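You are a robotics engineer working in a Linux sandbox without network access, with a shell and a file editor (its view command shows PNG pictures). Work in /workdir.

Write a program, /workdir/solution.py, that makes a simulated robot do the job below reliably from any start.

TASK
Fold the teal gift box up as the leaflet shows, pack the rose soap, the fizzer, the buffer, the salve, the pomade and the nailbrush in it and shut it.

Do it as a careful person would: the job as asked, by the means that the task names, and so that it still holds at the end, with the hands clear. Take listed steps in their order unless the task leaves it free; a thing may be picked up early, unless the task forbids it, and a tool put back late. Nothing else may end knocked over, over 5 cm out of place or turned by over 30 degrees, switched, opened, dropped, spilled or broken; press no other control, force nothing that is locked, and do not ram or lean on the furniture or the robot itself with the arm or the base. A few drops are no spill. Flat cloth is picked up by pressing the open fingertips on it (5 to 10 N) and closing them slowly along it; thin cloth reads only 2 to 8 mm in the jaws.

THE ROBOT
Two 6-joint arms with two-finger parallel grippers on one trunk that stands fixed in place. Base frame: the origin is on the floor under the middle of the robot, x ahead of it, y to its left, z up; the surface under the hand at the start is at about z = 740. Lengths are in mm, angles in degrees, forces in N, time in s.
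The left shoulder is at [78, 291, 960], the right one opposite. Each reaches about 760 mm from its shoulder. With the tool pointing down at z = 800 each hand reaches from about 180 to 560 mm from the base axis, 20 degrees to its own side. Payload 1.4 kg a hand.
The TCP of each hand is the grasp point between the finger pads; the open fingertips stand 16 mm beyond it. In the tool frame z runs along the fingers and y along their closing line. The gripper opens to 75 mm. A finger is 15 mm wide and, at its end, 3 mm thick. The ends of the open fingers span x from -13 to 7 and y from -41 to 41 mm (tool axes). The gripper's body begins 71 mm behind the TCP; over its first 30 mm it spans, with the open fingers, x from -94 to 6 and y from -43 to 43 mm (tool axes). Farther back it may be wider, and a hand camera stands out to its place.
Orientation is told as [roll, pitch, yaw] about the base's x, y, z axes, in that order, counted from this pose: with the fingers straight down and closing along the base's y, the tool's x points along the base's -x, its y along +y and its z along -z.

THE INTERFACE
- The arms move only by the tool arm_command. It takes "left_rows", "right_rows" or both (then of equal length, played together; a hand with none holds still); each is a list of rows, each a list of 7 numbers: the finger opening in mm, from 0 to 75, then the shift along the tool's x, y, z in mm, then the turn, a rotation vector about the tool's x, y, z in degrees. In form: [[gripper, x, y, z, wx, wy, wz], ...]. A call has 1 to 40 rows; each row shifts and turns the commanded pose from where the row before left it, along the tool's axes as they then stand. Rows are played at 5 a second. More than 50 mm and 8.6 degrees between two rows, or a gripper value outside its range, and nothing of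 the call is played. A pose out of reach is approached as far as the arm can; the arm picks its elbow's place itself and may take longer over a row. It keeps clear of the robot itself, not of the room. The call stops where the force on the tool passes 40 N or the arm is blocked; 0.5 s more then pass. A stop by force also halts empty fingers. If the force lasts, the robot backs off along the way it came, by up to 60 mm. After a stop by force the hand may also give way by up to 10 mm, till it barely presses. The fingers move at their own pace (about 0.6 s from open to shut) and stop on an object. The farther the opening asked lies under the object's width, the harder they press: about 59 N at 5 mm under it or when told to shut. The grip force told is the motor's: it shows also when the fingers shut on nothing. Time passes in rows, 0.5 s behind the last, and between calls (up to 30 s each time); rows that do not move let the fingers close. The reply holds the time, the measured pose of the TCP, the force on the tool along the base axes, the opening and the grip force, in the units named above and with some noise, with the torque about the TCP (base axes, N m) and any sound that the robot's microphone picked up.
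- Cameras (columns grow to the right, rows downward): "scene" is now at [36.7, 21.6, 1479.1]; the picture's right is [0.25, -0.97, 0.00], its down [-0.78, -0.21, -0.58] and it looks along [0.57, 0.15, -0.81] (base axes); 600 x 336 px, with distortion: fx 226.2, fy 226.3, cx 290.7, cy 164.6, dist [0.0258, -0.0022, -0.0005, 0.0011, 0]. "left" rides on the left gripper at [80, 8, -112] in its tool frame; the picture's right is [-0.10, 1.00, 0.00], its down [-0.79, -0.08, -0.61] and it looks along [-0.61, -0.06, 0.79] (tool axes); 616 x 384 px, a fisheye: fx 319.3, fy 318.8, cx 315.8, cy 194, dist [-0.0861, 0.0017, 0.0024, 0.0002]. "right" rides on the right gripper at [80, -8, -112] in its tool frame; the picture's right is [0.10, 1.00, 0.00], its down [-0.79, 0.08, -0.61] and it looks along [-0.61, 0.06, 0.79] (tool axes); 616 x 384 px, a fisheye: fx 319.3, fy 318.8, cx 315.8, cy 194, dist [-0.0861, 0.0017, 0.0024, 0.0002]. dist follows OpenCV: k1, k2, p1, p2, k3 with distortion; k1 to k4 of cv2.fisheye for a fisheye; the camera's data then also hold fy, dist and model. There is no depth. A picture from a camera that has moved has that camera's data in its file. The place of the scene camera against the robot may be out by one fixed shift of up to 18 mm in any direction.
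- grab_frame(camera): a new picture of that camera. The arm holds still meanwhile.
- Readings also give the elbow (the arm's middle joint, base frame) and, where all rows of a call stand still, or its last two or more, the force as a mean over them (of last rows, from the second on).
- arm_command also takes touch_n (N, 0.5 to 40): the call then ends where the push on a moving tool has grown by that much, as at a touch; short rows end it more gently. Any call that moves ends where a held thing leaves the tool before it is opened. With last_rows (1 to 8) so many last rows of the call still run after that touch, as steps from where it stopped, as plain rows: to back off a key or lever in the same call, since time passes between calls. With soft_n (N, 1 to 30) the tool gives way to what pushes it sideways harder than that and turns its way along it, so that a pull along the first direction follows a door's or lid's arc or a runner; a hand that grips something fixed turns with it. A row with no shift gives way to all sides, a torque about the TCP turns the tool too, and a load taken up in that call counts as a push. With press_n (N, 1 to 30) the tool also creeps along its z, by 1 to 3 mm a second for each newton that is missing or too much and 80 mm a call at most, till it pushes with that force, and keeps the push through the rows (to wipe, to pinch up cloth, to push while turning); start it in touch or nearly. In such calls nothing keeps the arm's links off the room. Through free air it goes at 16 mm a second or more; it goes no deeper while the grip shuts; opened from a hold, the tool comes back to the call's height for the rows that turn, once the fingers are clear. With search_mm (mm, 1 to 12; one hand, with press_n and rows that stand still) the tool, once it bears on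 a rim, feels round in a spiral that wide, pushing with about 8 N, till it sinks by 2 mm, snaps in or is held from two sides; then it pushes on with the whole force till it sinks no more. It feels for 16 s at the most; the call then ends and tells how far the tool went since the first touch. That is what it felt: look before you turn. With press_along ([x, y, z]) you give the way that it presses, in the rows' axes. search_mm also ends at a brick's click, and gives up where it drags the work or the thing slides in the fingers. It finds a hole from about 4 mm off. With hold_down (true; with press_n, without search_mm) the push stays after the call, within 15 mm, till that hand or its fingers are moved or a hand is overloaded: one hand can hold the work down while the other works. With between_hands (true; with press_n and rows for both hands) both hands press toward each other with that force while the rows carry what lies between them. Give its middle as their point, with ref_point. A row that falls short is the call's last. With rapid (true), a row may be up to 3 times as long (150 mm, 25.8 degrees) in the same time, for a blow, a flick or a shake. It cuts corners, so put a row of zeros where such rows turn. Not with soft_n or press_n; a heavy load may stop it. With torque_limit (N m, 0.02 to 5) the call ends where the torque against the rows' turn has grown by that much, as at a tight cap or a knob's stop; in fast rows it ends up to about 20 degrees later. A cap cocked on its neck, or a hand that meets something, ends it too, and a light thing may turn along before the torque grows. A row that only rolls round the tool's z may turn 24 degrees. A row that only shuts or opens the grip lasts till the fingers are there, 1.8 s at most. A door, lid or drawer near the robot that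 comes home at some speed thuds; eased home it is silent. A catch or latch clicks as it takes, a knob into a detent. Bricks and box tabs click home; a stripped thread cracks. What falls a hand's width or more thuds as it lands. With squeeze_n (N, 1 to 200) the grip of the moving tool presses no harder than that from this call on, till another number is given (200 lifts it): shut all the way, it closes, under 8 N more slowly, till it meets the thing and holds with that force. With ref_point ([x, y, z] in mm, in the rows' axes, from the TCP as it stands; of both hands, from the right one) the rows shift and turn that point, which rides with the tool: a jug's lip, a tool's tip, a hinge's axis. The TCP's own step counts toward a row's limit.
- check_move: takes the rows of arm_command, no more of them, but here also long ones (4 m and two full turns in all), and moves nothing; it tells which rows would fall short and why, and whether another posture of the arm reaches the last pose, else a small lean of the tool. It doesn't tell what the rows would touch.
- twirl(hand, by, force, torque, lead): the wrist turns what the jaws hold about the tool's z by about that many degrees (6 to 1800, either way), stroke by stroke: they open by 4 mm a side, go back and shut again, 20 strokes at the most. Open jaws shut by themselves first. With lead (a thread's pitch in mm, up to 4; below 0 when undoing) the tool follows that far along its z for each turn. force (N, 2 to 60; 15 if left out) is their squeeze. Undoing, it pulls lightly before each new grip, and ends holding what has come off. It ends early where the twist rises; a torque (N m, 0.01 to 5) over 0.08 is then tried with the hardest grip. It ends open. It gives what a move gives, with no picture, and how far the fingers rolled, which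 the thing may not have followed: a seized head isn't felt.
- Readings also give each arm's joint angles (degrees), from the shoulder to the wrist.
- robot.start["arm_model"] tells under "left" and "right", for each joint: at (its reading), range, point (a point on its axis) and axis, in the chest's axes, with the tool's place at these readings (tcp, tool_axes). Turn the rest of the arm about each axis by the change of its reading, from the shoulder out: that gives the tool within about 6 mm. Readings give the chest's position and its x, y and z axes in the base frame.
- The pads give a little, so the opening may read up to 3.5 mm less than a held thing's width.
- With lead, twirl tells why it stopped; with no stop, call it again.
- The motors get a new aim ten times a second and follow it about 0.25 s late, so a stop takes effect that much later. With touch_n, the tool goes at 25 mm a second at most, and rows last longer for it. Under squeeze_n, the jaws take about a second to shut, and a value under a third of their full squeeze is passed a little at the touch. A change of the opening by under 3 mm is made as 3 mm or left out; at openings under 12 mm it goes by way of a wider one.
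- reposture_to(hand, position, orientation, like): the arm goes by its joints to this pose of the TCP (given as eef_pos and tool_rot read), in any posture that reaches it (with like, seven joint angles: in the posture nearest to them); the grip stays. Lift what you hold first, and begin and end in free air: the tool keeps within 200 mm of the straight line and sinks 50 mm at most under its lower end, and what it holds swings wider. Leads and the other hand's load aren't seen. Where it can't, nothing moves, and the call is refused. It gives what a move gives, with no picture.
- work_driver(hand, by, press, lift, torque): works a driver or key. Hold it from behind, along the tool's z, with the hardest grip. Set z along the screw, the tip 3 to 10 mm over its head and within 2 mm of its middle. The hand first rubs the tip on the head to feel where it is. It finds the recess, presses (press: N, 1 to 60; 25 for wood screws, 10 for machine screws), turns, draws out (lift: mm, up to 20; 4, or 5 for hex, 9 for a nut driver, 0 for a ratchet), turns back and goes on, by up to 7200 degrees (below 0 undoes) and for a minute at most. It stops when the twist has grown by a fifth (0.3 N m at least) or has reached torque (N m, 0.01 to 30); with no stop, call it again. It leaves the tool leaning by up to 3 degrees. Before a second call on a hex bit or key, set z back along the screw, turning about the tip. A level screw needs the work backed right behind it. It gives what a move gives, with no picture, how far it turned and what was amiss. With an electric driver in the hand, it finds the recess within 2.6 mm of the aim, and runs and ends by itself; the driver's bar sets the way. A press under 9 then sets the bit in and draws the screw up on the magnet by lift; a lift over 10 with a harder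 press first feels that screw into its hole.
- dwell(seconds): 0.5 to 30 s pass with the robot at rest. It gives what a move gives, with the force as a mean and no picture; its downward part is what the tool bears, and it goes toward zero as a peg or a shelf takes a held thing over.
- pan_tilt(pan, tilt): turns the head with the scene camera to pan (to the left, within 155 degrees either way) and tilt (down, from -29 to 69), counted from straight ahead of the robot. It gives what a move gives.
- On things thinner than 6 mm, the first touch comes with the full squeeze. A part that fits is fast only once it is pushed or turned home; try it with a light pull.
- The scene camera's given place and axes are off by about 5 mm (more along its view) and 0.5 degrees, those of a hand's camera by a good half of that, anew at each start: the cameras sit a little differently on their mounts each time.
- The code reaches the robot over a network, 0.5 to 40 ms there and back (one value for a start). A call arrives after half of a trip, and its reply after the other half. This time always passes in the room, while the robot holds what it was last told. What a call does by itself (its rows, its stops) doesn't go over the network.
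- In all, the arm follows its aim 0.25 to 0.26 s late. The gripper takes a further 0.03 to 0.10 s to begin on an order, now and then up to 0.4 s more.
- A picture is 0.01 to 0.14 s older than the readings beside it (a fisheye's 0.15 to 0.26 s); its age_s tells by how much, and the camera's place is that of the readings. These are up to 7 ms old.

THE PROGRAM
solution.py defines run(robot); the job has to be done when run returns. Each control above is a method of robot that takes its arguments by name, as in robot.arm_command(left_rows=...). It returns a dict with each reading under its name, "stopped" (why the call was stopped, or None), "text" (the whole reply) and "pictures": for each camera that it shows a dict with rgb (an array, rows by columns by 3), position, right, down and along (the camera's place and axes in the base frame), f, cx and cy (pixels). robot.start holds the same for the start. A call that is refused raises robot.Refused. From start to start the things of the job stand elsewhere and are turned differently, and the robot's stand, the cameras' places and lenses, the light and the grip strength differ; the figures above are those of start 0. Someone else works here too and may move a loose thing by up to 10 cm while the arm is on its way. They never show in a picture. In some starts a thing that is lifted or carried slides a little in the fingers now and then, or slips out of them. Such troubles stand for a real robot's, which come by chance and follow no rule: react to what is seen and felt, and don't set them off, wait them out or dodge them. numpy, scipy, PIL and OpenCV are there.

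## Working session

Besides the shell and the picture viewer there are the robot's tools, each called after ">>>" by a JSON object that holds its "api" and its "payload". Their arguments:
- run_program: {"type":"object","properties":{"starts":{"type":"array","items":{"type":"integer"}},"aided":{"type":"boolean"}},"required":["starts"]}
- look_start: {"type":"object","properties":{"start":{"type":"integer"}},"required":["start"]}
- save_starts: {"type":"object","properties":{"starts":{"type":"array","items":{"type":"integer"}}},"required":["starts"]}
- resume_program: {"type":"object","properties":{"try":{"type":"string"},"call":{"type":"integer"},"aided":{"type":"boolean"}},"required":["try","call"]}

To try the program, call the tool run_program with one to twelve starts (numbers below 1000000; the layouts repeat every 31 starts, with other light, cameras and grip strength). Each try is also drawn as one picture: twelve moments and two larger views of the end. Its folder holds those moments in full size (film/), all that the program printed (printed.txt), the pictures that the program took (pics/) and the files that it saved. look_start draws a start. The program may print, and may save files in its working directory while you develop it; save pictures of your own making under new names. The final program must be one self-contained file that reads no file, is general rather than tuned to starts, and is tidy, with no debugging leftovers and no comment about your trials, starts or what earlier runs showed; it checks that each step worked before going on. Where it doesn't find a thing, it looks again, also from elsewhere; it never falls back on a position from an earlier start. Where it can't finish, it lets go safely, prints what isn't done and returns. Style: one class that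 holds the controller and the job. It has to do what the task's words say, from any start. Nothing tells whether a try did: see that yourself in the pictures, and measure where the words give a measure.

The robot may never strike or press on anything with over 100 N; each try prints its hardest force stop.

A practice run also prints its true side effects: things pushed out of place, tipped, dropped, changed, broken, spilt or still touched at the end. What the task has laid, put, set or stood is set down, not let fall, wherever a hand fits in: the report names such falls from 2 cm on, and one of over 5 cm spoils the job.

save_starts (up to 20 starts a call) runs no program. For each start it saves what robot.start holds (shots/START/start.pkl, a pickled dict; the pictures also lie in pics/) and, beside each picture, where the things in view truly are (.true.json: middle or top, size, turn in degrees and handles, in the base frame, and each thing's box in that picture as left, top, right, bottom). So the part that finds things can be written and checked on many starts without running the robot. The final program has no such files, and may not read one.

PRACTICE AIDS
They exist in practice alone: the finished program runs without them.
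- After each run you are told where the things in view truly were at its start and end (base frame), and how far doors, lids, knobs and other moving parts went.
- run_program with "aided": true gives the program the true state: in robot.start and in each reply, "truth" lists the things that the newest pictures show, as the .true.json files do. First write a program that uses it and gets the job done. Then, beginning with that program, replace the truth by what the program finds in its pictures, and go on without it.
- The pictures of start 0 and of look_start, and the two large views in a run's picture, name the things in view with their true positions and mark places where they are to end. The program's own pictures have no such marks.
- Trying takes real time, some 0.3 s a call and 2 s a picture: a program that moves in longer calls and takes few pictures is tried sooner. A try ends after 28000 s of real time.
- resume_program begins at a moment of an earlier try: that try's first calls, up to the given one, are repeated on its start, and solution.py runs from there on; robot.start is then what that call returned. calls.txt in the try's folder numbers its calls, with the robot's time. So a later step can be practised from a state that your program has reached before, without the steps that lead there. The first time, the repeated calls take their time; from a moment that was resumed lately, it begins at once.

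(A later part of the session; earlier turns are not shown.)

>>> {"api": "run_program", "payload": {"starts": [203,213,195,211,192,198,199,200,215,186,191,214], "aided": false}}

```text
start 203: the program ran to its end; ended at 653 s after 507 calls; force stops 0; side effects: none; picture: runs/094_start203/film.png
truly, at the start (base frame, mm): teal gift box middle [460.0, -58.0, 741.0], turned -9.0 degrees; rose soap middle [344.0, -332.0, 750.0], turned 90.0 degrees; teal gift box inside top [460.0, -56.0, 743.0], turned -9.0 degrees; fizzer middle [609.0, -259.0, 750.0], turned 14.0 degrees; buffer middle [435.0, 316.0, 750.0], turned -31.0 degrees; salve middle [548.0, -398.0, 749.0], turned -157.0 degrees; pomade middle [750.0, 245.0, 749.0], turned -99.0 degrees; nailbrush middle [309.0, 229.0, 750.0], turned 114.0 degrees; teal gift box left lid wing middle [383.0, 167.0, 741.0], turned to 0.0 degrees (shut 90.0, open 0.0); teal gift box left back ear middle [357.0, 65.0, 741.0], turned to 0.0 degrees (shut 90.0, open 0.0); teal gift box left side middle [340.0, -39.0, 741.0], turned to 0.0 degrees (shut 90.0, open 0.0); teal gift box lid middle [492.0, 147.0, 741.0], turned to 0.0 degrees (shut 90.0, open 0.0); teal gift box back wall middle [477.0, 47.0, 741.0], turned to -0.0 degrees (shut 90.0, open 0.0); teal gift box lid flap middle [507.0, 242.0, 741.0], turned to 0.0 degrees (shut 90.0, open 0.0); teal gift box left front ear middle [324.0, -145.0, 741.0], turned to -0.0 degrees (shut 90.0, open 0.0); teal gift box right lid wing middle [602.0, 133.0, 741.0], turned to 0.0 degrees (shut 90.0, open 0.0)
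truly, at the end (base frame, mm): teal gift box middle [460.0, -58.0, 741.0], turned -9.0 degrees; rose soap middle [344.0, -332.0, 750.0], turned 90.0 degrees; teal gift box inside top [460.0, -56.0, 743.0], turned -9.0 degrees; fizzer middle [466.0, -289.0, 750.0], turned 2.0 degrees; buffer middle [441.0, 381.0, 750.0], turned 1.0 degrees; salve middle [515.0, -302.0, 749.0], turned -166.0 degrees; pomade middle [750.0, 245.0, 749.0], turned -99.0 degrees; nailbrush middle [520.0, 361.0, 750.0], turned -91.0 degrees; teal gift box inner wall middle [435.0, -217.0, 741.0], turned to -0.0 degrees (shut 90.0, open 0.0); teal gift box left lid wing middle [383.0, 167.0, 741.0], turned to 0.0 degrees (shut 90.0, open 0.0); teal gift box lid flap middle [507.0, 242.0, 741.0], turned to 0.0 degrees (shut 90.0, open 0.0); teal gift box wall top middle [439.0, -190.0, 741.0], turned to -0.0 degrees (shut 90.0, open 0.0); teal gift box left front ear middle [324.0, -145.0, 741.0], turned to -0.0 degrees (shut 90.0, open 0.0)
truly, parts that move: teal gift box left lid wing turns from 90 (shut) to 0 (open) degrees: 0 at the start, 0 to 0 on the way, 0 at the end; teal gift box left back ear turns from 90 (shut) to 0 (open) degrees: 0 at the start, 0 to 0 on the way, 0 at the end; teal gift box left side turns from 90 (shut) to 0 (open) degrees: 0 at the start, 0 to 0 on the way, 0 at the end; teal gift box lid turns from 90 (shut) to 0 (open) degrees: 0 at the start, 0 to 0 on the way, 0 at the end; teal gift box back wall turns from 90 (shut) to 0 (open) degrees: -0 at the start, -0 to -0 on the way, -0 at the end; teal gift box lid flap turns from 90 (shut) to 0 (open) degrees: 0 at the start, 0 to 0 on the way, 0 at the end; teal gift box left front ear turns from 90 (shut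) to 0 (open) degrees: -0 at the start, -0 to -0 on the way, -0 at the end; teal gift box right lid wing turns from 90 (shut) to 0 (open) degrees: 0 at the start, 0 to 0 on the way, 0 at the end
FAILED in clear_table 507 AssertionError('gave up') 194 check_hold: the fizzer is not held; 236 clear_table: the salve cannot be foun; 274 clear_table: the salve cannot be foun; 312 clear_table: the salve cannot be foun; 350 clear_table: the salve cannot be foun; 388 clear_table: the salve cannot be foun; 426 clear_table: the salve cannot be foun; 464 clear_table: the salve cannot be foun

start 213: the program ran to its end; ended at 2177 s after 1122 calls; force stops 0; side effects: none; picture: runs/094_start213/film.png
truly, at the start (base frame, mm): teal gift box middle [443.0, -57.0, 741.0], turned -4.0 degrees; rose soap middle [521.0, -359.0, 750.0], turned 127.0 degrees; teal gift box inside top [443.0, -56.0, 743.0], turned -4.0 degrees; fizzer middle [363.0, -293.0, 750.0], turned 160.0 degrees; buffer middle [272.0, 157.0, 750.0], turned -61.0 degrees; salve middle [506.0, -479.0, 749.0], turned -135.0 degrees; pomade middle [700.0, 76.0, 749.0], turned -127.0 degrees; nailbrush middle [420.0, 318.0, 750.0], turned -139.0 degrees; teal gift box left back ear middle [330.0, 57.0, 741.0], turned to 0.0 degrees (shut 90.0, open 0.0); teal gift box left front ear middle [315.0, -156.0, 741.0], turned to -0.0 degrees (shut 90.0, open 0.0); teal gift box left lid wing middle [347.0, 160.0, 741.0], turned to 0.0 degrees (shut 90.0, open 0.0); teal gift box wall top middle [434.0, -191.0, 741.0], turned to -0.0 degrees (shut 90.0, open 0.0); teal gift box inner wall middle [432.0, -218.0, 741.0], turned to -0.0 degrees (shut 90.0, open 0.0); teal gift box front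 wall middle [436.0, -163.0, 741.0], turned to -0.0 degrees (shut 90.0, open 0.0); teal gift box left side middle [322.0, -49.0, 741.0], turned to 0.0 degrees (shut 90.0, open 0.0); teal gift box back wall middle [450.0, 49.0, 741.0], turned to -0.0 degrees (shut 90.0, open 0.0)
truly, at the end (base frame, mm): teal gift box middle [391.0, -80.0, 741.0], turned 0.0 degrees; teal gift box inside top [391.0, -79.0, 743.0], turned 0.0 degrees; buffer middle [445.0, -49.0, 753.0], turned 90.0 degrees; pomade middle [389.0, -45.0, 752.0], turned -97.0 degrees; nailbrush middle [334.0, -53.0, 753.0], turned 90.0 degrees; teal gift box left front ear middle [324.0, -159.0, 766.0], turned to 89.6 degrees (shut 90.0, open 0.0); teal gift box wall top middle [391.0, -159.0, 791.0], turned to 88.0 degrees (shut 90.0, open 0.0); teal gift box front wall middle [391.0, -162.0, 766.0], turned to 89.4 degrees (shut 90.0, open 0.0); teal gift box inner wall middle [391.0, -155.0, 767.0], turned to 91.2 degrees (shut 90.0, open 0.0); teal gift box lid flap middle [391.0, -151.0, 768.0], turned to 86.1 degrees (shut 90.0, open 0.0)
truly, parts that move: teal gift box left back ear turns from 90 (shut) to 0 (open) degrees: 0 at the start, -8.1 to 172 on the way, 89.5 at the end; teal gift box left front ear turns from 90 (shut) to 0 (open) degrees: -0 at the start, -8.1 to 142.2 on the way, 89.6 at the end; teal gift box left lid wing turns from 90 (shut) to 0 (open) degrees: 0 at the start, 0 to 163.6 on the way, 89 at the end; teal gift box wall top turns from 90 (shut) to 0 (open) degrees: -0 at the start, -0.5 to 89.5 on the way, 88 at the end; teal gift box inner wall turns from 90 (shut) to 0 (open) degrees: -0 at the start, -0 to 126.9 on the way, 91.2 at the end; teal gift box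 front wall turns from 90 (shut) to 0 (open) degrees: -0 at the start, -1.9 to 91.9 on the way, 89.4 at the end; teal gift box left side turns from 90 (shut) to 0 (open) degrees: 0 at the start, 0 to 138.5 on the way, 89.2 at the end; teal gift box back wall turns from 90 (shut) to 0 (open) degrees: -0 at the start, -0.2 to 90.6 on the way, 87.5 at the end
DONE

start 195: the program ran to its end; ended at 2545 s after 1403 calls; force stops 0; side effects: none; picture: runs/094_start195/film.png
truly, at the start (base frame, mm): teal gift box middle [508.0, -153.0, 741.0], turned -10.0 degrees; rose soap middle [376.0, -388.0, 750.0], turned -158.0 degrees; teal gift box inside top [509.0, -151.0, 743.0], turned -10.0 degrees; fizzer middle [592.0, -390.0, 750.0], turned -36.0 degrees; buffer middle [524.0, 260.0, 750.0], turned -82.0 degrees; salve middle [492.0, -395.0, 749.0], turned 113.0 degrees; pomade middle [770.0, 147.0, 749.0], turned 130.0 degrees; nailbrush middle [405.0, 222.0, 750.0], turned 69.0 degrees; teal gift box left front ear middle [371.0, -237.0, 741.0], turned to -0.0 degrees (shut 90.0, open 0.0); teal gift box inner wall middle [480.0, -312.0, 741.0], turned to 0.0 degrees (shut 90.0, open 0.0); teal gift box wall top middle [485.0, -285.0, 741.0], turned to -0.0 degrees (shut 90.0, open 0.0); teal gift box front wall middle [490.0, -257.0, 741.0], turned to -0.0 degrees (shut 90.0, open 0.0); teal gift box left lid wing middle [436.0, 74.0, 741.0], turned to 0.0 degrees (shut 90.0, open 0.0)
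truly, at the end (base frame, mm): teal gift box middle [440.0, -72.0, 741.0], turned 1.0 degrees; rose soap middle [440.0, -100.0, 753.0], turned -91.0 degrees; teal gift box inside top [440.0, -70.0, 743.0], turned 1.0 degrees; fizzer middle [493.0, -110.0, 753.0], turned 1.0 degrees; buffer middle [495.0, -48.0, 753.0], turned -89.0 degrees; salve middle [386.0, -112.0, 752.0], turned -156.0 degrees; pomade middle [438.0, -47.0, 752.0], turned 43.0 degrees; nailbrush middle [382.0, -55.0, 753.0], turned -90.0 degrees; teal gift box lid flap middle [438.0, 183.0, 866.0], turned to 59.9 degrees (shut 90.0, open 0.0); teal gift box left front ear middle [374.0, -151.0, 766.0], turned to 89.6 degrees (shut 90.0, open 0.0)
truly, parts that move: teal gift box left front ear turns from 90 (shut) to 0 (open) degrees: -0 at the start, -6.4 to 145.6 on the way, 89.6 at the end; teal gift box inner wall turns from 90 (shut) to 0 (open) degrees: 0 at the start, 0 to 124.9 on the way, 88.2 at the end; teal gift box wall top turns from 90 (shut) to 0 (open) degrees: -0 at the start, -0.1 to 92.5 on the way, 91 at the end; teal gift box front wall turns from 90 (shut) to 0 (open) degrees: -0 at the start, -0.6 to 92.9 on the way, 89.4 at the end; teal gift box left lid wing turns from 90 (shut) to 0 (open) degrees: 0 at the start, 0 to 154.7 on the way, 90.1 at the end; teal gift box back wall turns from 90 (shut) to 0 (open) degrees: -0 at the start, -1.5 to 90.6 on the way, 32.1 at the end; teal gift box left back ear turns from 90 (shut) to 0 (open) degrees: 0 at the start, -6.4 to 172 on the way, 91.6 at the end; teal gift box lid turns from 90 (shut) to 0 (open) degrees: 0 at the start, -0.5 to 12.9 on the way, -0.4 at the end
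FAILED in shut 1403 AssertionError('gave up') 1209 bring_lid_over: the box is not where it ; 1233 bring_lid_over: the box is not where it ; 1257 bring_lid_over: the box is not where it ; 1281 bring_lid_over: the box is not where it ; 1305 bring_lid_over: the box is not where it ; 1328 bring_lid_over: the box is not where it ; 1351 bring_lid_over: the box is not where it ; 1374 bring_lid_over: the box is not where it

start 211: the program ran to its end; ended at 2106 s after 1105 calls; force stops 0; side effects: none; picture: runs/094_start211/film.png
truly, at the start (base frame, mm): teal gift box middle [446.0, 75.0, 741.0], turned 25.0 degrees; rose soap middle [371.0, -243.0, 750.0], turned 20.0 degrees; teal gift box inside top [445.0, 77.0, 743.0], turned 25.0 degrees; fizzer middle [424.0, -398.0, 750.0], turned 136.0 degrees; buffer middle [530.0, 355.0, 750.0], turned -126.0 degrees; salve middle [489.0, -169.0, 749.0], turned 91.0 degrees; pomade middle [577.0, 507.0, 749.0], turned -163.0 degrees; nailbrush middle [753.0, 376.0, 750.0], turned 85.0 degrees; teal gift box lid flap middle [316.0, 350.0, 741.0], turned to 0.0 degrees (shut 90.0, open 0.0); teal gift box right lid wing middle [456.0, 313.0, 741.0], turned to 0.0 degrees (shut 90.0, open 0.0); teal gift box lid middle [357.0, 263.0, 741.0], turned to -0.0 degrees (shut 90.0, open 0.0); teal gift box left lid wing middle [256.0, 218.0, 741.0], turned to 0.0 degrees (shut 90.0, open 0.0); teal gift box left front ear middle [383.0, -74.0, 741.0], turned to -0.0 degrees (shut 90.0, open 0.0)
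truly, at the end (base frame, mm): teal gift box middle [393.0, -77.0, 741.0], turned 0.0 degrees; teal gift box inside top [393.0, -75.0, 743.0], turned 0.0 degrees; buffer middle [447.0, -53.0, 753.0], turned 89.0 degrees; pomade middle [392.0, -43.0, 752.0], turned 78.0 degrees; nailbrush middle [336.0, -49.0, 753.0], turned -90.0 degrees; teal gift box left front ear middle [325.0, -155.0, 766.0], turned to 89.6 degrees (shut 90.0, open 0.0); teal gift box wall top middle [393.0, -155.0, 791.0], turned to 88.2 degrees (shut 90.0, open 0.0); teal gift box front wall middle [393.0, -159.0, 766.0], turned to 89.4 degrees (shut 90.0, open 0.0); teal gift box inner wall middle [393.0, -152.0, 767.0], turned to 91.0 degrees (shut 90.0, open 0.0); teal gift box lid flap middle [393.0, -147.0, 767.0], turned to 85.8 degrees (shut 90.0, open 0.0)
truly, parts that move: teal gift box lid flap turns from 90 (shut) to 0 (open) degrees: 0 at the start, 0 to 101.9 on the way, 85.8 at the end; teal gift box right lid wing turns from 90 (shut) to 0 (open) degrees: 0 at the start, 0 to 165.9 on the way, 90.9 at the end; teal gift box lid turns from 90 (shut) to 0 (open) degrees: -0 at the start, -0.5 to 93.9 on the way, 93.9 at the end; teal gift box left lid wing turns from 90 (shut) to 0 (open) degrees: 0 at the start, 0 to 160.8 on the way, 91.3 at the end; teal gift box left front ear turns from 90 (shut) to 0 (open) degrees: -0 at the start, -10.4 to 146.8 on the way, 89.6 at the end; teal gift box back wall turns from 90 (shut) to 0 (open) degrees: -0 at the start, -1 to 90.6 on the way, 87.5 at the end; teal gift box left back ear turns from 90 (shut) to 0 (open) degrees: 0 at the start, -10.4 to 172 on the way, 89.5 at the end; teal gift box left side turns from 90 (shut) to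 0 (open) degrees: 0 at the start, 0 to 139.6 on the way, 89.2 at the end
DONE

start 192: the program ran to its end; ended at 2430 s after 1284 calls; force stops 0; side effects: none; picture: runs/094_start192/film.png
truly, at the start (base frame, mm): teal gift box middle [511.0, -13.0, 741.0], turned 39.0 degrees; rose soap middle [574.0, -257.0, 750.0], turned -83.0 degrees; teal gift box inside top [510.0, -11.0, 743.0], turned 39.0 degrees; fizzer middle [617.0, -390.0, 750.0], turned 33.0 degrees; buffer middle [708.0, 405.0, 750.0], turned -138.0 degrees; salve middle [491.0, -360.0, 749.0], turned 77.0 degrees; pomade middle [430.0, 360.0, 749.0], turned -123.0 degrees; nailbrush middle [607.0, 370.0, 750.0], turned -174.0 degrees; teal gift box left side middle [417.0, -88.0, 741.0], turned to 0.0 degrees (shut 90.0, open 0.0); teal gift box left front ear middle [484.0, -172.0, 741.0], turned to -0.0 degrees (shut 90.0, open 0.0); teal gift box left lid wing middle [293.0, 83.0, 741.0], turned to 0.0 degrees (shut 90.0, open 0.0); teal gift box left back ear middle [351.0, -5.0, 741.0], turned to 0.0 degrees (shut 90.0, open 0.0); teal gift box lid middle [382.0, 149.0, 741.0], turned to -0.0 degrees (shut 90.0, open 0.0); teal gift box lid flap middle [322.0, 225.0, 741.0], turned to 0.0 degrees (shut 90.0, open 0.0); teal gift box back wall middle [445.0, 70.0, 741.0], turned to -0.0 degrees (shut 90.0, open 0.0); teal gift box right lid wing middle [466.0, 221.0, 741.0], turned to 0.0 degrees (shut 90.0, open 0.0)
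truly, at the end (base frame, mm): teal gift box middle [439.0, -73.0, 741.0], turned 0.0 degrees; teal gift box inside top [439.0, -71.0, 743.0], turned 0.0 degrees; buffer middle [498.0, -51.0, 753.0], turned 91.0 degrees; pomade middle [439.0, -42.0, 752.0], turned 148.0 degrees; nailbrush middle [381.0, -45.0, 753.0], turned 90.0 degrees; teal gift box left front ear middle [372.0, -152.0, 766.0], turned to 89.6 degrees (shut 90.0, open 0.0); teal gift box wall top middle [439.0, -152.0, 791.0], turned to 89.3 degrees (shut 90.0, open 0.0)
truly, parts that move: teal gift box left side turns from 90 (shut) to 0 (open) degrees: 0 at the start, 0 to 139.7 on the way, 89.3 at the end; teal gift box left front ear turns from 90 (shut) to 0 (open) degrees: -0 at the start, -10.5 to 144 on the way, 89.6 at the end; teal gift box left lid wing turns from 90 (shut) to 0 (open) degrees: 0 at the start, 0 to 164.8 on the way, 91.1 at the end; teal gift box left back ear turns from 90 (shut) to 0 (open) degrees: 0 at the start, -10.5 to 172 on the way, 89.5 at the end; teal gift box lid turns from 90 (shut) to 0 (open) degrees: -0 at the start, -0.5 to 94.9 on the way, 94.9 at the end; teal gift box lid flap turns from 90 (shut) to 0 (open) degrees: 0 at the start, 0 to 101.5 on the way, 84.8 at the end; teal gift box back wall turns from 90 (shut) to 0 (open) degrees: -0 at the start, -1.3 to 90.6 on the way, 87.6 at the end; teal gift box right lid wing turns from 90 (shut) to 0 (open) degrees: 0 at the start, 0 to 166.2 on the way, 93.9 at the end
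DONE

start 198: the program ran to its end; ended at 2332 s after 1223 calls; force stops 0; side effects: none; picture: runs/094_start198/film.png
truly, at the start (base frame, mm): teal gift box middle [499.0, -114.0, 741.0], turned 19.0 degrees; rose soap middle [381.0, -390.0, 750.0], turned -98.0 degrees; teal gift box inside top [499.0, -113.0, 743.0], turned 19.0 degrees; fizzer middle [679.0, -433.0, 750.0], turned 132.0 degrees; buffer middle [654.0, 161.0, 750.0], turned 159.0 degrees; salve middle [331.0, -245.0, 749.0], turned 129.0 degrees; pomade middle [343.0, 252.0, 749.0], turned 152.0 degrees; nailbrush middle [443.0, 278.0, 750.0], turned 61.0 degrees; teal gift box left lid wing middle [327.0, 49.0, 741.0], turned to 0.0 degrees (shut 90.0, open 0.0); teal gift box lid flap middle [401.0, 173.0, 741.0], turned to 0.0 degrees (shut 90.0, open 0.0); teal gift box lid middle [433.0, 82.0, 741.0], turned to 0.0 degrees (shut 90.0, open 0.0); teal gift box left back ear middle [351.0, -53.0, 741.0], turned to 0.0 degrees (shut 90.0, open 0.0); teal gift box left side middle [385.0, -153.0, 741.0], turned to 0.0 degrees (shut 90.0, open 0.0); teal gift box left front ear middle [419.0, -255.0, 741.0], turned to -0.0 degrees (shut 90.0, open 0.0); teal gift box back wall middle [465.0, -14.0, 741.0], turned to -0.0 degrees (shut 90.0, open 0.0); teal gift box right lid wing middle [537.0, 121.0, 741.0], turned to 0.0 degrees (shut 90.0, open 0.0)
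truly, at the end (base frame, mm): teal gift box middle [394.0, -75.0, 741.0], turned 0.0 degrees; teal gift box inside top [394.0, -74.0, 743.0], turned 0.0 degrees; buffer middle [449.0, -46.0, 753.0], turned 90.0 degrees; pomade middle [393.0, -41.0, 752.0], turned -29.0 degrees; nailbrush middle [337.0, -48.0, 753.0], turned -90.0 degrees; teal gift box left front ear middle [326.0, -154.0, 766.0], turned to 89.6 degrees (shut 90.0, open 0.0); teal gift box wall top middle [394.0, -154.0, 791.0], turned to 88.5 degrees (shut 90.0, open 0.0); teal gift box front wall middle [394.0, -157.0, 766.0], turned to 89.4 degrees (shut 90.0, open 0.0); teal gift box inner wall middle [394.0, -150.0, 767.0], turned to 90.8 degrees (shut 90.0, open 0.0); teal gift box lid flap middle [394.0, -146.0, 766.0], turned to 85.3 degrees (shut 90.0, open 0.0)
truly, parts that move: teal gift box left lid wing turns from 90 (shut) to 0 (open) degrees: 0 at the start, 0 to 160.1 on the way, 90.1 at the end; teal gift box lid flap turns from 90 (shut) to 0 (open) degrees: 0 at the start, 0 to 103.3 on the way, 85.3 at the end; teal gift box lid turns from 90 (shut) to 0 (open) degrees: 0 at the start, -0.8 to 94.2 on the way, 94.2 at the end; teal gift box left back ear turns from 90 (shut) to 0 (open) degrees: 0 at the start, -10.2 to 172 on the way, 89.5 at the end; teal gift box left side turns from 90 (shut) to 0 (open) degrees: 0 at the start, 0 to 139.5 on the way, 89.3 at the end; teal gift box left front ear turns from 90 (shut) to 0 (open) degrees: -0 at the start, -10.3 to 143.4 on the way, 89.6 at the end; teal gift box back wall turns from 90 (shut) to 0 (open) degrees: -0 at the start, -0.5 to 90.6 on the way, 87.5 at the end; teal gift box right lid wing turns from 90 (shut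) to 0 (open) degrees: 0 at the start, 0 to 161.9 on the way, 88.5 at the end
DONE

start 199: the program ran to its end; ended at 2222 s after 1148 calls; force stops 1, the hardest at 40 N; side effects: none; picture: runs/094_start199/film.png
truly, at the start (base frame, mm): teal gift box middle [403.0, -71.0, 741.0], turned -1.0 degrees; rose soap middle [397.0, -323.0, 750.0], turned -7.0 degrees; teal gift box inside top [403.0, -70.0, 743.0], turned -1.0 degrees; fizzer middle [476.0, -370.0, 750.0], turned 78.0 degrees; buffer middle [215.0, 158.0, 750.0], turned 158.0 degrees; salve middle [366.0, -457.0, 749.0], turned 74.0 degrees; pomade middle [260.0, 259.0, 749.0], turned 91.0 degrees; nailbrush middle [687.0, 195.0, 750.0], turned 118.0 degrees; teal gift box left back ear middle [283.0, 36.0, 741.0], turned to 0.0 degrees (shut 90.0, open 0.0); teal gift box left lid wing middle [295.0, 140.0, 741.0], turned to 0.0 degrees (shut 90.0, open 0.0); teal gift box left side middle [282.0, -70.0, 741.0], turned to 0.0 degrees (shut 90.0, open 0.0); teal gift box back wall middle [404.0, 35.0, 741.0], turned to -0.0 degrees (shut 90.0, open 0.0); teal gift box lid middle [406.0, 136.0, 741.0], turned to 0.0 degrees (shut 90.0, open 0.0); teal gift box lid flap middle [407.0, 232.0, 741.0], turned to 0.0 degrees (shut 90.0, open 0.0); teal gift box left front ear middle [280.0, -177.0, 741.0], turned to -0.0 degrees (shut 90.0, open 0.0); teal gift box right back ear middle [525.0, 33.0, 741.0], turned to 0.0 degrees (shut 90.0, open 0.0)
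truly, at the end (base frame, mm): teal gift box middle [391.0, -82.0, 741.0], turned 0.0 degrees; teal gift box inside top [391.0, -80.0, 743.0], turned 0.0 degrees; buffer middle [443.0, -55.0, 753.0], turned -90.0 degrees; pomade middle [389.0, -52.0, 752.0], turned -30.0 degrees; nailbrush middle [334.0, -59.0, 753.0], turned 89.0 degrees; teal gift box left front ear middle [323.0, -160.0, 766.0], turned to 89.6 degrees (shut 90.0, open 0.0); teal gift box wall top middle [390.0, -161.0, 791.0], turned to 88.9 degrees (shut 90.0, open 0.0); teal gift box front wall middle [390.0, -164.0, 766.0], turned to 89.4 degrees (shut 90.0, open 0.0); teal gift box inner wall middle [390.0, -157.0, 767.0], turned to 90.2 degrees (shut 90.0, open 0.0)
truly, parts that move: teal gift box left back ear turns from 90 (shut) to 0 (open) degrees: 0 at the start, -1.1 to 172 on the way, 89.5 at the end; teal gift box left lid wing turns from 90 (shut) to 0 (open) degrees: 0 at the start, 0 to 159.3 on the way, 92 at the end; teal gift box left side turns from 90 (shut) to 0 (open) degrees: 0 at the start, 0 to 135 on the way, 89.3 at the end; teal gift box back wall turns from 90 (shut) to 0 (open) degrees: -0 at the start, -0.5 to 90.5 on the way, 87.6 at the end; teal gift box lid turns from 90 (shut) to 0 (open) degrees: 0 at the start, -0.9 to 94.8 on the way, 94.8 at the end; teal gift box lid flap turns from 90 (shut) to 0 (open) degrees: 0 at the start, 0 to 104.9 on the way, 84.9 at the end; teal gift box left front ear turns from 90 (shut) to 0 (open) degrees: -0 at the start, -1.1 to 145.3 on the way, 89.6 at the end; teal gift box right back ear turns from 90 (shut) to 0 (open) degrees: 0 at the start, -8.2 to 172 on the way, 89.5 at the end
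DONE 162 heed: force at 40 N (the readi

start 200: the program ran to its end; ended at 2102 s after 1126 calls; force stops 0; side effects: none; picture: runs/094_start200/film.png
truly, at the start (base frame, mm): teal gift box middle [429.0, -81.0, 741.0], turned 1.0 degrees; rose soap middle [385.0, -423.0, 750.0], turned 63.0 degrees; teal gift box inside top [429.0, -79.0, 743.0], turned 1.0 degrees; fizzer middle [559.0, -481.0, 750.0], turned 73.0 degrees; buffer middle [626.0, 115.0, 750.0], turned 73.0 degrees; salve middle [372.0, -505.0, 749.0], turned 54.0 degrees; pomade middle [696.0, 252.0, 749.0], turned 81.0 degrees; nailbrush middle [463.0, 329.0, 750.0], turned 66.0 degrees; teal gift box lid flap middle [424.0, 223.0, 741.0], turned to 0.0 degrees (shut 90.0, open 0.0); teal gift box left lid wing middle [315.0, 128.0, 741.0], turned to 0.0 degrees (shut 90.0, open 0.0); teal gift box lid middle [425.0, 126.0, 741.0], turned to 0.0 degrees (shut 90.0, open 0.0); teal gift box right lid wing middle [536.0, 132.0, 741.0], turned to 0.0 degrees (shut 90.0, open 0.0); teal gift box left front ear middle [310.0, -190.0, 741.0], turned to -0.0 degrees (shut 90.0, open 0.0); teal gift box inner wall middle [432.0, -242.0, 741.0], turned to -0.0 degrees (shut 90.0, open 0.0)
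truly, at the end (base frame, mm): teal gift box middle [393.0, -85.0, 741.0], turned 0.0 degrees; teal gift box inside top [393.0, -84.0, 743.0], turned 0.0 degrees; buffer middle [448.0, -59.0, 753.0], turned 90.0 degrees; pomade middle [391.0, -54.0, 752.0], turned 79.0 degrees; nailbrush middle [336.0, -56.0, 753.0], turned -90.0 degrees; teal gift box left front ear middle [326.0, -164.0, 766.0], turned to 89.6 degrees (shut 90.0, open 0.0); teal gift box wall top middle [393.0, -164.0, 791.0], turned to 87.2 degrees (shut 90.0, open 0.0); teal gift box front wall middle [393.0, -167.0, 766.0], turned to 89.4 degrees (shut 90.0, open 0.0); teal gift box inner wall middle [393.0, -160.0, 767.0], turned to 91.9 degrees (shut 90.0, open 0.0)
truly, parts that move: teal gift box lid flap turns from 90 (shut) to 0 (open) degrees: 0 at the start, 0 to 102.2 on the way, 84.8 at the end; teal gift box left lid wing turns from 90 (shut) to 0 (open) degrees: 0 at the start, 0 to 163.8 on the way, 89 at the end; teal gift box lid turns from 90 (shut) to 0 (open) degrees: 0 at the start, -0.4 to 94.9 on the way, 94.9 at the end; teal gift box right lid wing turns from 90 (shut) to 0 (open) degrees: 0 at the start, 0 to 163.6 on the way, 88.9 at the end; teal gift box left front ear turns from 90 (shut) to 0 (open) degrees: -0 at the start, -10.7 to 143.9 on the way, 89.6 at the end; teal gift box inner wall turns from 90 (shut) to 0 (open) degrees: -0 at the start, -0 to 127 on the way, 91.9 at the end; teal gift box wall top turns from 90 (shut) to 0 (open) degrees: -0 at the start, -0.6 to 89.5 on the way, 87.2 at the end; teal gift box front wall turns from 90 (shut) to 0 (open) degrees: -0 at the start, -0.7 to 91.6 on the way, 89.4 at the end
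DONE 187 check_hold: the pomade is not held; 988 inspect: the rose soap is not whe

start 215: the program ran to its end; ended at 2139 s after 1120 calls; force stops 0; side effects: none; picture: runs/094_start215/film.png
truly, at the start (base frame, mm): teal gift box middle [417.0, -123.0, 741.0], turned 2.0 degrees; rose soap middle [292.0, -339.0, 750.0], turned 51.0 degrees; teal gift box inside top [417.0, -121.0, 743.0], turned 2.0 degrees; fizzer middle [405.0, -369.0, 750.0], turned -40.0 degrees; buffer middle [558.0, 159.0, 750.0], turned -54.0 degrees; salve middle [665.0, -253.0, 749.0], turned -148.0 degrees; pomade middle [323.0, 267.0, 749.0], turned -31.0 degrees; nailbrush middle [469.0, 305.0, 750.0], turned 12.0 degrees; teal gift box left lid wing middle [300.0, 84.0, 741.0], turned to 0.0 degrees (shut 90.0, open 0.0); teal gift box lid middle [411.0, 84.0, 741.0], turned to 0.0 degrees (shut 90.0, open 0.0); teal gift box lid flap middle [407.0, 180.0, 741.0], turned to 0.0 degrees (shut 90.0, open 0.0); teal gift box left back ear middle [293.0, -21.0, 741.0], turned to 0.0 degrees (shut 90.0, open 0.0); teal gift box left side middle [296.0, -127.0, 741.0], turned to 0.0 degrees (shut 90.0, open 0.0); teal gift box left front ear middle [300.0, -234.0, 741.0], turned to -0.0 degrees (shut 90.0, open 0.0); teal gift box back wall middle [414.0, -17.0, 741.0], turned to -0.0 degrees (shut 90.0, open 0.0); teal gift box front wall middle [421.0, -229.0, 741.0], turned to -0.0 degrees (shut 90.0, open 0.0)
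truly, at the end (base frame, mm): teal gift box middle [393.0, -83.0, 741.0], turned 1.0 degrees; teal gift box inside top [393.0, -81.0, 743.0], turned 1.0 degrees; buffer middle [445.0, -55.0, 753.0], turned -89.0 degrees; pomade middle [388.0, -53.0, 752.0], turned -90.0 degrees; nailbrush middle [333.0, -57.0, 753.0], turned -89.0 degrees; teal gift box left front ear middle [326.0, -162.0, 766.0], turned to 89.6 degrees (shut 90.0, open 0.0); teal gift box wall top middle [394.0, -162.0, 791.0], turned to 87.9 degrees (shut 90.0, open 0.0); teal gift box front wall middle [394.0, -165.0, 766.0], turned to 89.4 degrees (shut 90.0, open 0.0); teal gift box inner wall middle [393.0, -158.0, 767.0], turned to 91.3 degrees (shut 90.0, open 0.0)
truly, parts that move: teal gift box left lid wing turns from 90 (shut) to 0 (open) degrees: 0 at the start, 0 to 164.1 on the way, 89.3 at the end; teal gift box lid turns from 90 (shut) to 0 (open) degrees: 0 at the start, -0.5 to 94.5 on the way, 94.5 at the end; teal gift box lid flap turns from 90 (shut) to 0 (open) degrees: 0 at the start, 0 to 111 on the way, 85.3 at the end; teal gift box left back ear turns from 90 (shut) to 0 (open) degrees: 0 at the start, -8 to 172 on the way, 90.4 at the end; teal gift box left side turns from 90 (shut) to 0 (open) degrees: 0 at the start, 0 to 139.2 on the way, 89.2 at the end; teal gift box left front ear turns from 90 (shut) to 0 (open) degrees: -0 at the start, -8 to 147.3 on the way, 89.6 at the end; teal gift box back wall turns from 90 (shut) to 0 (open) degrees: -0 at the start, -1.4 to 90.6 on the way, 87.7 at the end; teal gift box front wall turns from 90 (shut) to 0 (open) degrees: -0 at the start, -1.2 to 91.1 on the way, 89.4 at the end
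DONE

start 186: the program ran to its end; ended at 2229 s after 1170 calls; force stops 0; side effects: none; picture: runs/094_start186/film.png
truly, at the start (base frame, mm): teal gift box middle [359.0, 27.0, 741.0], turned -3.0 degrees; rose soap middle [613.0, -288.0, 750.0], turned -164.0 degrees; teal gift box inside top [359.0, 28.0, 743.0], turned -3.0 degrees; fizzer middle [375.0, -282.0, 750.0], turned 110.0 degrees; buffer middle [538.0, 492.0, 750.0], turned -153.0 degrees; salve middle [450.0, -396.0, 749.0], turned -7.0 degrees; pomade middle [365.0, 473.0, 749.0], turned -169.0 degrees; nailbrush middle [549.0, 362.0, 750.0], turned -120.0 degrees; teal gift box lid flap middle [375.0, 330.0, 741.0], turned to 0.0 degrees (shut 90.0, open 0.0); teal gift box left lid wing middle [260.0, 243.0, 741.0], turned to 0.0 degrees (shut 90.0, open 0.0); teal gift box lid middle [370.0, 234.0, 741.0], turned to 0.0 degrees (shut 90.0, open 0.0); teal gift box inner wall middle [351.0, -135.0, 741.0], turned to -0.0 degrees (shut 90.0, open 0.0); teal gift box right lid wing middle [481.0, 231.0, 741.0], turned to 0.0 degrees (shut 90.0, open 0.0); teal gift box wall top middle [352.0, -107.0, 741.0], turned to -0.0 degrees (shut 90.0, open 0.0)
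truly, at the end (base frame, mm): teal gift box middle [380.0, -81.0, 741.0], turned 0.0 degrees; teal gift box inside top [380.0, -79.0, 743.0], turned 0.0 degrees; buffer middle [434.0, -55.0, 753.0], turned 91.0 degrees; pomade middle [378.0, -49.0, 752.0], turned 70.0 degrees; nailbrush middle [323.0, -57.0, 753.0], turned 90.0 degrees; teal gift box left front ear middle [313.0, -160.0, 766.0], turned to 89.6 degrees (shut 90.0, open 0.0); teal gift box wall top middle [380.0, -160.0, 791.0], turned to 87.9 degrees (shut 90.0, open 0.0); teal gift box front wall middle [380.0, -163.0, 766.0], turned to 89.4 degrees (shut 90.0, open 0.0); teal gift box inner wall middle [380.0, -156.0, 767.0], turned to 91.3 degrees (shut 90.0, open 0.0)
truly, parts that move: teal gift box lid flap turns from 90 (shut) to 0 (open) degrees: 0 at the start, 0 to 101.3 on the way, 84.8 at the end; teal gift box left lid wing turns from 90 (shut) to 0 (open) degrees: 0 at the start, 0 to 159.9 on the way, 90.5 at the end; teal gift box lid turns from 90 (shut) to 0 (open) degrees: 0 at the start, -0.6 to 94.9 on the way, 94.9 at the end; teal gift box inner wall turns from 90 (shut) to 0 (open) degrees: -0 at the start, -0 to 129.8 on the way, 91.3 at the end; teal gift box right lid wing turns from 90 (shut) to 0 (open) degrees: 0 at the start, 0 to 167.3 on the way, 93.8 at the end; teal gift box wall top turns from 90 (shut) to 0 (open) degrees: -0 at the start, -0.5 to 89.5 on the way, 87.9 at the end; teal gift box back wall turns from 90 (shut) to 0 (open) degrees: -0 at the start, -0.7 to 90.6 on the way, 87.6 at the end; teal gift box left back ear turns from 90 (shut) to 0 (open) degrees: 0 at the start, -0.5 to 172 on the way, 89.6 at the end
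DONE 578 roll_in: the inner wall does not

start 191: the program ran to its end; ended at 2243 s after 1157 calls; force stops 0; side effects: none; picture: runs/094_start191/film.png
truly, at the start (base frame, mm): teal gift box middle [433.0, -56.0, 741.0], turned -179.0 degrees; rose soap middle [587.0, -453.0, 750.0], turned -76.0 degrees; teal gift box inside top [433.0, -57.0, 743.0], turned -179.0 degrees; fizzer middle [392.0, -531.0, 750.0], turned 71.0 degrees; buffer middle [429.0, 189.0, 750.0], turned -11.0 degrees; salve middle [323.0, -353.0, 749.0], turned -65.0 degrees; pomade middle [256.0, 18.0, 749.0], turned 12.0 degrees; nailbrush middle [502.0, 289.0, 750.0], turned -123.0 degrees; teal gift box right lid wing middle [327.0, -268.0, 741.0], turned to 0.0 degrees (shut 90.0, open 0.0); teal gift box right back ear middle [315.0, -164.0, 741.0], turned to 0.0 degrees (shut 90.0, open 0.0); teal gift box lid middle [437.0, -263.0, 741.0], turned to 0.0 degrees (shut 90.0, open 0.0); teal gift box right front ear middle [310.0, 49.0, 741.0], turned to -0.0 degrees (shut 90.0, open 0.0); teal gift box back wall middle [436.0, -162.0, 741.0], turned to -0.0 degrees (shut 90.0, open 0.0); teal gift box lid flap middle [439.0, -359.0, 741.0], turned to 0.0 degrees (shut 90.0, open 0.0); teal gift box right side middle [312.0, -58.0, 741.0], turned to 0.0 degrees (shut 90.0, open 0.0); teal gift box front wall middle [431.0, 51.0, 741.0], turned to -0.0 degrees (shut 90.0, open 0.0)
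truly, at the end (base frame, mm): teal gift box middle [396.0, 68.0, 741.0], turned 180.0 degrees; teal gift box inside top [396.0, 67.0, 743.0], turned 180.0 degrees; teal gift box right front ear middle [329.0, 147.0, 766.0], turned to 89.6 degrees (shut 90.0, open 0.0); teal gift box wall top middle [396.0, 147.0, 791.0], turned to 88.5 degrees (shut 90.0, open 0.0); teal gift box front wall middle [396.0, 150.0, 766.0], turned to 89.4 degrees (shut 90.0, open 0.0)
truly, parts that move: teal gift box right lid wing turns from 90 (shut) to 0 (open) degrees: 0 at the start, 0 to 163.5 on the way, 88.5 at the end; teal gift box right back ear turns from 90 (shut) to 0 (open) degrees: 0 at the start, 0 to 172 on the way, 89.5 at the end; teal gift box lid turns from 90 (shut) to 0 (open) degrees: 0 at the start, -0.6 to 94.9 on the way, 94.9 at the end; teal gift box right front ear turns from 90 (shut) to 0 (open) degrees: -0 at the start, -0.1 to 144.2 on the way, 89.6 at the end; teal gift box back wall turns from 90 (shut) to 0 (open) degrees: -0 at the start, -0.9 to 90.6 on the way, 87.6 at the end; teal gift box lid flap turns from 90 (shut) to 0 (open) degrees: 0 at the start, 0 to 102.1 on the way, 84.8 at the end; teal gift box right side turns from 90 (shut) to 0 (open) degrees: 0 at the start, 0 to 134.1 on the way, 89.3 at the end; teal gift box front wall turns from 90 (shut) to 0 (open) degrees: -0 at the start, -0.6 to 92.2 on the way, 89.4 at the end
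DONE 1021 check_hold: the rose soap is not hel

start 214: the program ran to its end; ended at 2296 s after 1210 calls; force stops 0; side effects: none; picture: runs/094_start214/film.png
truly, at the start (base frame, mm): teal gift box middle [505.0, -15.0, 741.0], turned -159.0 degrees; rose soap middle [609.0, -392.0, 750.0], turned -147.0 degrees; teal gift box inside top [505.0, -16.0, 743.0], turned -159.0 degrees; fizzer middle [469.0, -455.0, 750.0], turned -122.0 degrees; buffer middle [633.0, 307.0, 750.0], turned 84.0 degrees; salve middle [478.0, -344.0, 749.0], turned -129.0 degrees; pomade middle [449.0, 242.0, 749.0], turned -97.0 degrees; nailbrush middle [456.0, 390.0, 750.0], turned -78.0 degrees; teal gift box right lid wing middle [478.0, -251.0, 741.0], turned to 0.0 degrees (shut 90.0, open 0.0); teal gift box inner wall middle [446.0, 136.0, 741.0], turned to 0.0 degrees (shut 90.0, open 0.0); teal gift box right back ear middle [431.0, -157.0, 741.0], turned to 0.0 degrees (shut 90.0, open 0.0); teal gift box wall top middle [456.0, 110.0, 741.0], turned to -0.0 degrees (shut 90.0, open 0.0)
truly, at the end (base frame, mm): teal gift box middle [436.0, 80.0, 741.0], turned -179.0 degrees; teal gift box inside top [436.0, 79.0, 743.0], turned -179.0 degrees; teal gift box wall top middle [435.0, 159.0, 791.0], turned to 87.7 degrees (shut 90.0, open 0.0); teal gift box front wall middle [435.0, 162.0, 766.0], turned to 89.4 degrees (shut 90.0, open 0.0)
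truly, parts that move: teal gift box right lid wing turns from 90 (shut) to 0 (open) degrees: 0 at the start, 0 to 156.1 on the way, 90 at the end; teal gift box inner wall turns from 90 (shut) to 0 (open) degrees: 0 at the start, 0 to 124.9 on the way, 91.5 at the end; teal gift box right back ear turns from 90 (shut) to 0 (open) degrees: 0 at the start, -11 to 172 on the way, 89.5 at the end; teal gift box wall top turns from 90 (shut) to 0 (open) degrees: -0 at the start, -0.1 to 89.1 on the way, 87.7 at the end; teal gift box front wall turns from 90 (shut) to 0 (open) degrees: -0 at the start, -0.5 to 93.4 on the way, 89.4 at the end; teal gift box right front ear turns from 90 (shut) to 0 (open) degrees: -0 at the start, -11.1 to 145.3 on the way, 89.6 at the end; teal gift box right side turns from 90 (shut) to 0 (open) degrees: 0 at the start, 0 to 139.9 on the way, 89.2 at the end; teal gift box left front ear turns from 90 (shut) to 0 (open) degrees: -0 at the start, -6.8 to 147 on the way, 89.6 at the end
DONE 126 inspect: the salve is not where i
```

```bash
cd /workdir; cp -r src bak_094; sed -n '/== clear_table/,$p' runs/094_start203/trace.txt | cut -c1-260 | head -18; echo; sed -n '/== pack/,$p' runs/094_start195/trace.txt | cut -c1-220 | tail -n +14 | head -30
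```

```text
== clear_table 90 items 93 edge288 ros@352,-329/88 fiz@621,-259/16 sal@559,-399/0 pom@761,248/0 buf@446,321/148 nai@316,230/116
 [96 l 0.77 nai@318,230/116] z-3 p-4 g28/28 f12 z+2 [117 l 0.77 nai@530,361/88]
 items 121 edge288 ros@352,-329/88 fiz@621,-259/16 sal@559,-399/0 pom@763,249/0 buf@446,321/148 nai@528,363/88
 [124 l 0.71 buf@444,316/152] z-2 p8 g24/24 f10 z+2 [144 l 0.70 buf@451,381/0]
 items 148 edge288 ros@352,-329/88 fiz@621,-259/16 sal@559,-399/0 pom@762,249/0 buf@453,386/0 nai@528,363/88
 [151 r 0.61 sal@559,-392/0] z-1 p8 g35/36 f10 z+6 [173 r 0.61 sal@527,-299/0]
 items 177 edge288 ros@352,-329/88 fiz@621,-259/16 sal@527,-301/0 pom@761,248/0 buf@453,386/0 nai@527,362/88
 [180 r 0.70 fiz@618,-255/104] z+0 p20 g36/36 f12L
Could not clear_table: the fizzer is not held

 MISHAP 194 the fizzer is not held [('set_aside', 1931), ('give', 2161), ('give', 1849), ('check_hold', 1838)]
 F469,-56/-9 items 221 edge288 ros@352,-328/88 fiz@474,-288/96 salve MISSING pom@761,249/0 buf@453,386/0 nai@527,363/92
 items 236 edge288 ros@352,-329/88 fiz@474,-288/8 salve MISSING pom@760,247/0 buf@453,386/0 nai@528,363/88
Could not clear_table: the salve cannot be found

 MISHAP 236 the salve cannot be found [('clear_table', 1943)]
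 F469,-56/-9 items 259 edge288 ros@352,-328/88 fiz@475,-288/8 salve MISSING pom@761,248/0 buf@453,386/0 nai@528,363/88
 items 274 edge288 ros@352,-329/88 fiz@475,-289/96 salve MISSING pom@762,248/0 buf@453,386/0 nai@528,362/92

 . 1020 touch_down l at -22 463 35 e 2 1 -0 F 1 0 -5 g49/48 f0 
 . 1021 touch_down l at -27 460 30 e -3 -2 -5 F 0 -0 -1 g49/48 f0 
 . 1022 touch_down l at -23 461 37 e 1 -1 2 F 0 0 2 g49/48 f0 
 . 1023 touch_down l at -22 463 37 e 2 1 2 F 0 0 -0 g49/48 f0 
 . 1024 touch_down l at -27 462 9 e -3 0 2 F 1 0 -7 g49/48 f0 
 . 1025 touch_down l at -29 462 9 e -6 -0 -1 F 0 0 0 g49/48 f0 
 z-2 . 1026 take l at -26 462 13 e -2 1 -0 F 0 0 2 g49/48 f0 
 . 1027 grip l at -25 463 14 e -2 1 1 F 0 0 1 g24/0 f9 
 . 1029 take l at -28 462 73 e 1 1 -1 F -0 0 3 g24/0 f10 
 p14 g24/24 f10 . 1030 go_above l at 49 116 73 e -1 1 1 F 0 -1 -2 g24/0 f10 
 look 1032 l q0.97 
 . 1033 touch_down l at 53 27 39 e -2 -1 1 F -0 -0 -2 g24/0 f10 
 . 1034 touch_down l at 53 31 34 e -2 3 -4 F -0 0 0 g24/0 f10 
 . 1035 touch_down l at 58 26 45 e 3 -2 7 F 0 -0 0 g24/0 f9 
 . 1036 touch_down l at 58 28 41 e 3 -0 3 F 0 -0 -1 g24/0 f10 
 . 1037 touch_down l at 54 29 17 e -1 1 7 F 1 -1 -7 g24/0 f9 
 . 1038 touch_down l at 54 29 19 e -1 1 1 F 0 0 2 g24/0 f10 
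 z+3 . 1039 grip l at 55 29 19 e -0 1 2 F 0 0 2 g33/33 f0 
 . 1040 give l at 55 37 75 e 0 4 -1 F 0 0 3 g33/33 f0 
 . 1041 grip l at 57 35 80 e 2 3 4 F 0 -0 1 g75/75 f0 
 [1043 l 0.55 buf@488,20/88]
 . 1044 go_above l at 75 456 68 e 0 -0 -4 F 1 1 -1 g75/75 f0 
 [1046 l 0.76 pom@515,455/0] . 1047 go_above l at 76 458 73 e 1 -0 0 F 0 0 -2 g75/75 f0 
 . 1048 grip l at 77 458 74 e 2 1 1 F 1 1 -4 g66/66 f0 
 . 1049 touch_down l at 78 461 35 e 0 2 0 F 1 0 -5 g66/66 f0 
 . 1050 touch_down l at 75 458 26 e -3 -1 -9 F 1 0 -2 g66/66 f0 
 . 1051 touch_down l at 80 461 39 e 2 2 4 F 1 0 -1 g66/66 f0 
 . 1052 touch_down l at 80 459 37 e 2 0 2 F 1 0 -2 g66/66 f0 
 . 1053 touch_down l at 76 457 7 e -2 -2 0 F 1 -0 -8 g66/66 f0 
 . 1054 touch_down l at 76 457 7 e -2 -2 -0 F 0 -0 -5 g66/66 f0 
```

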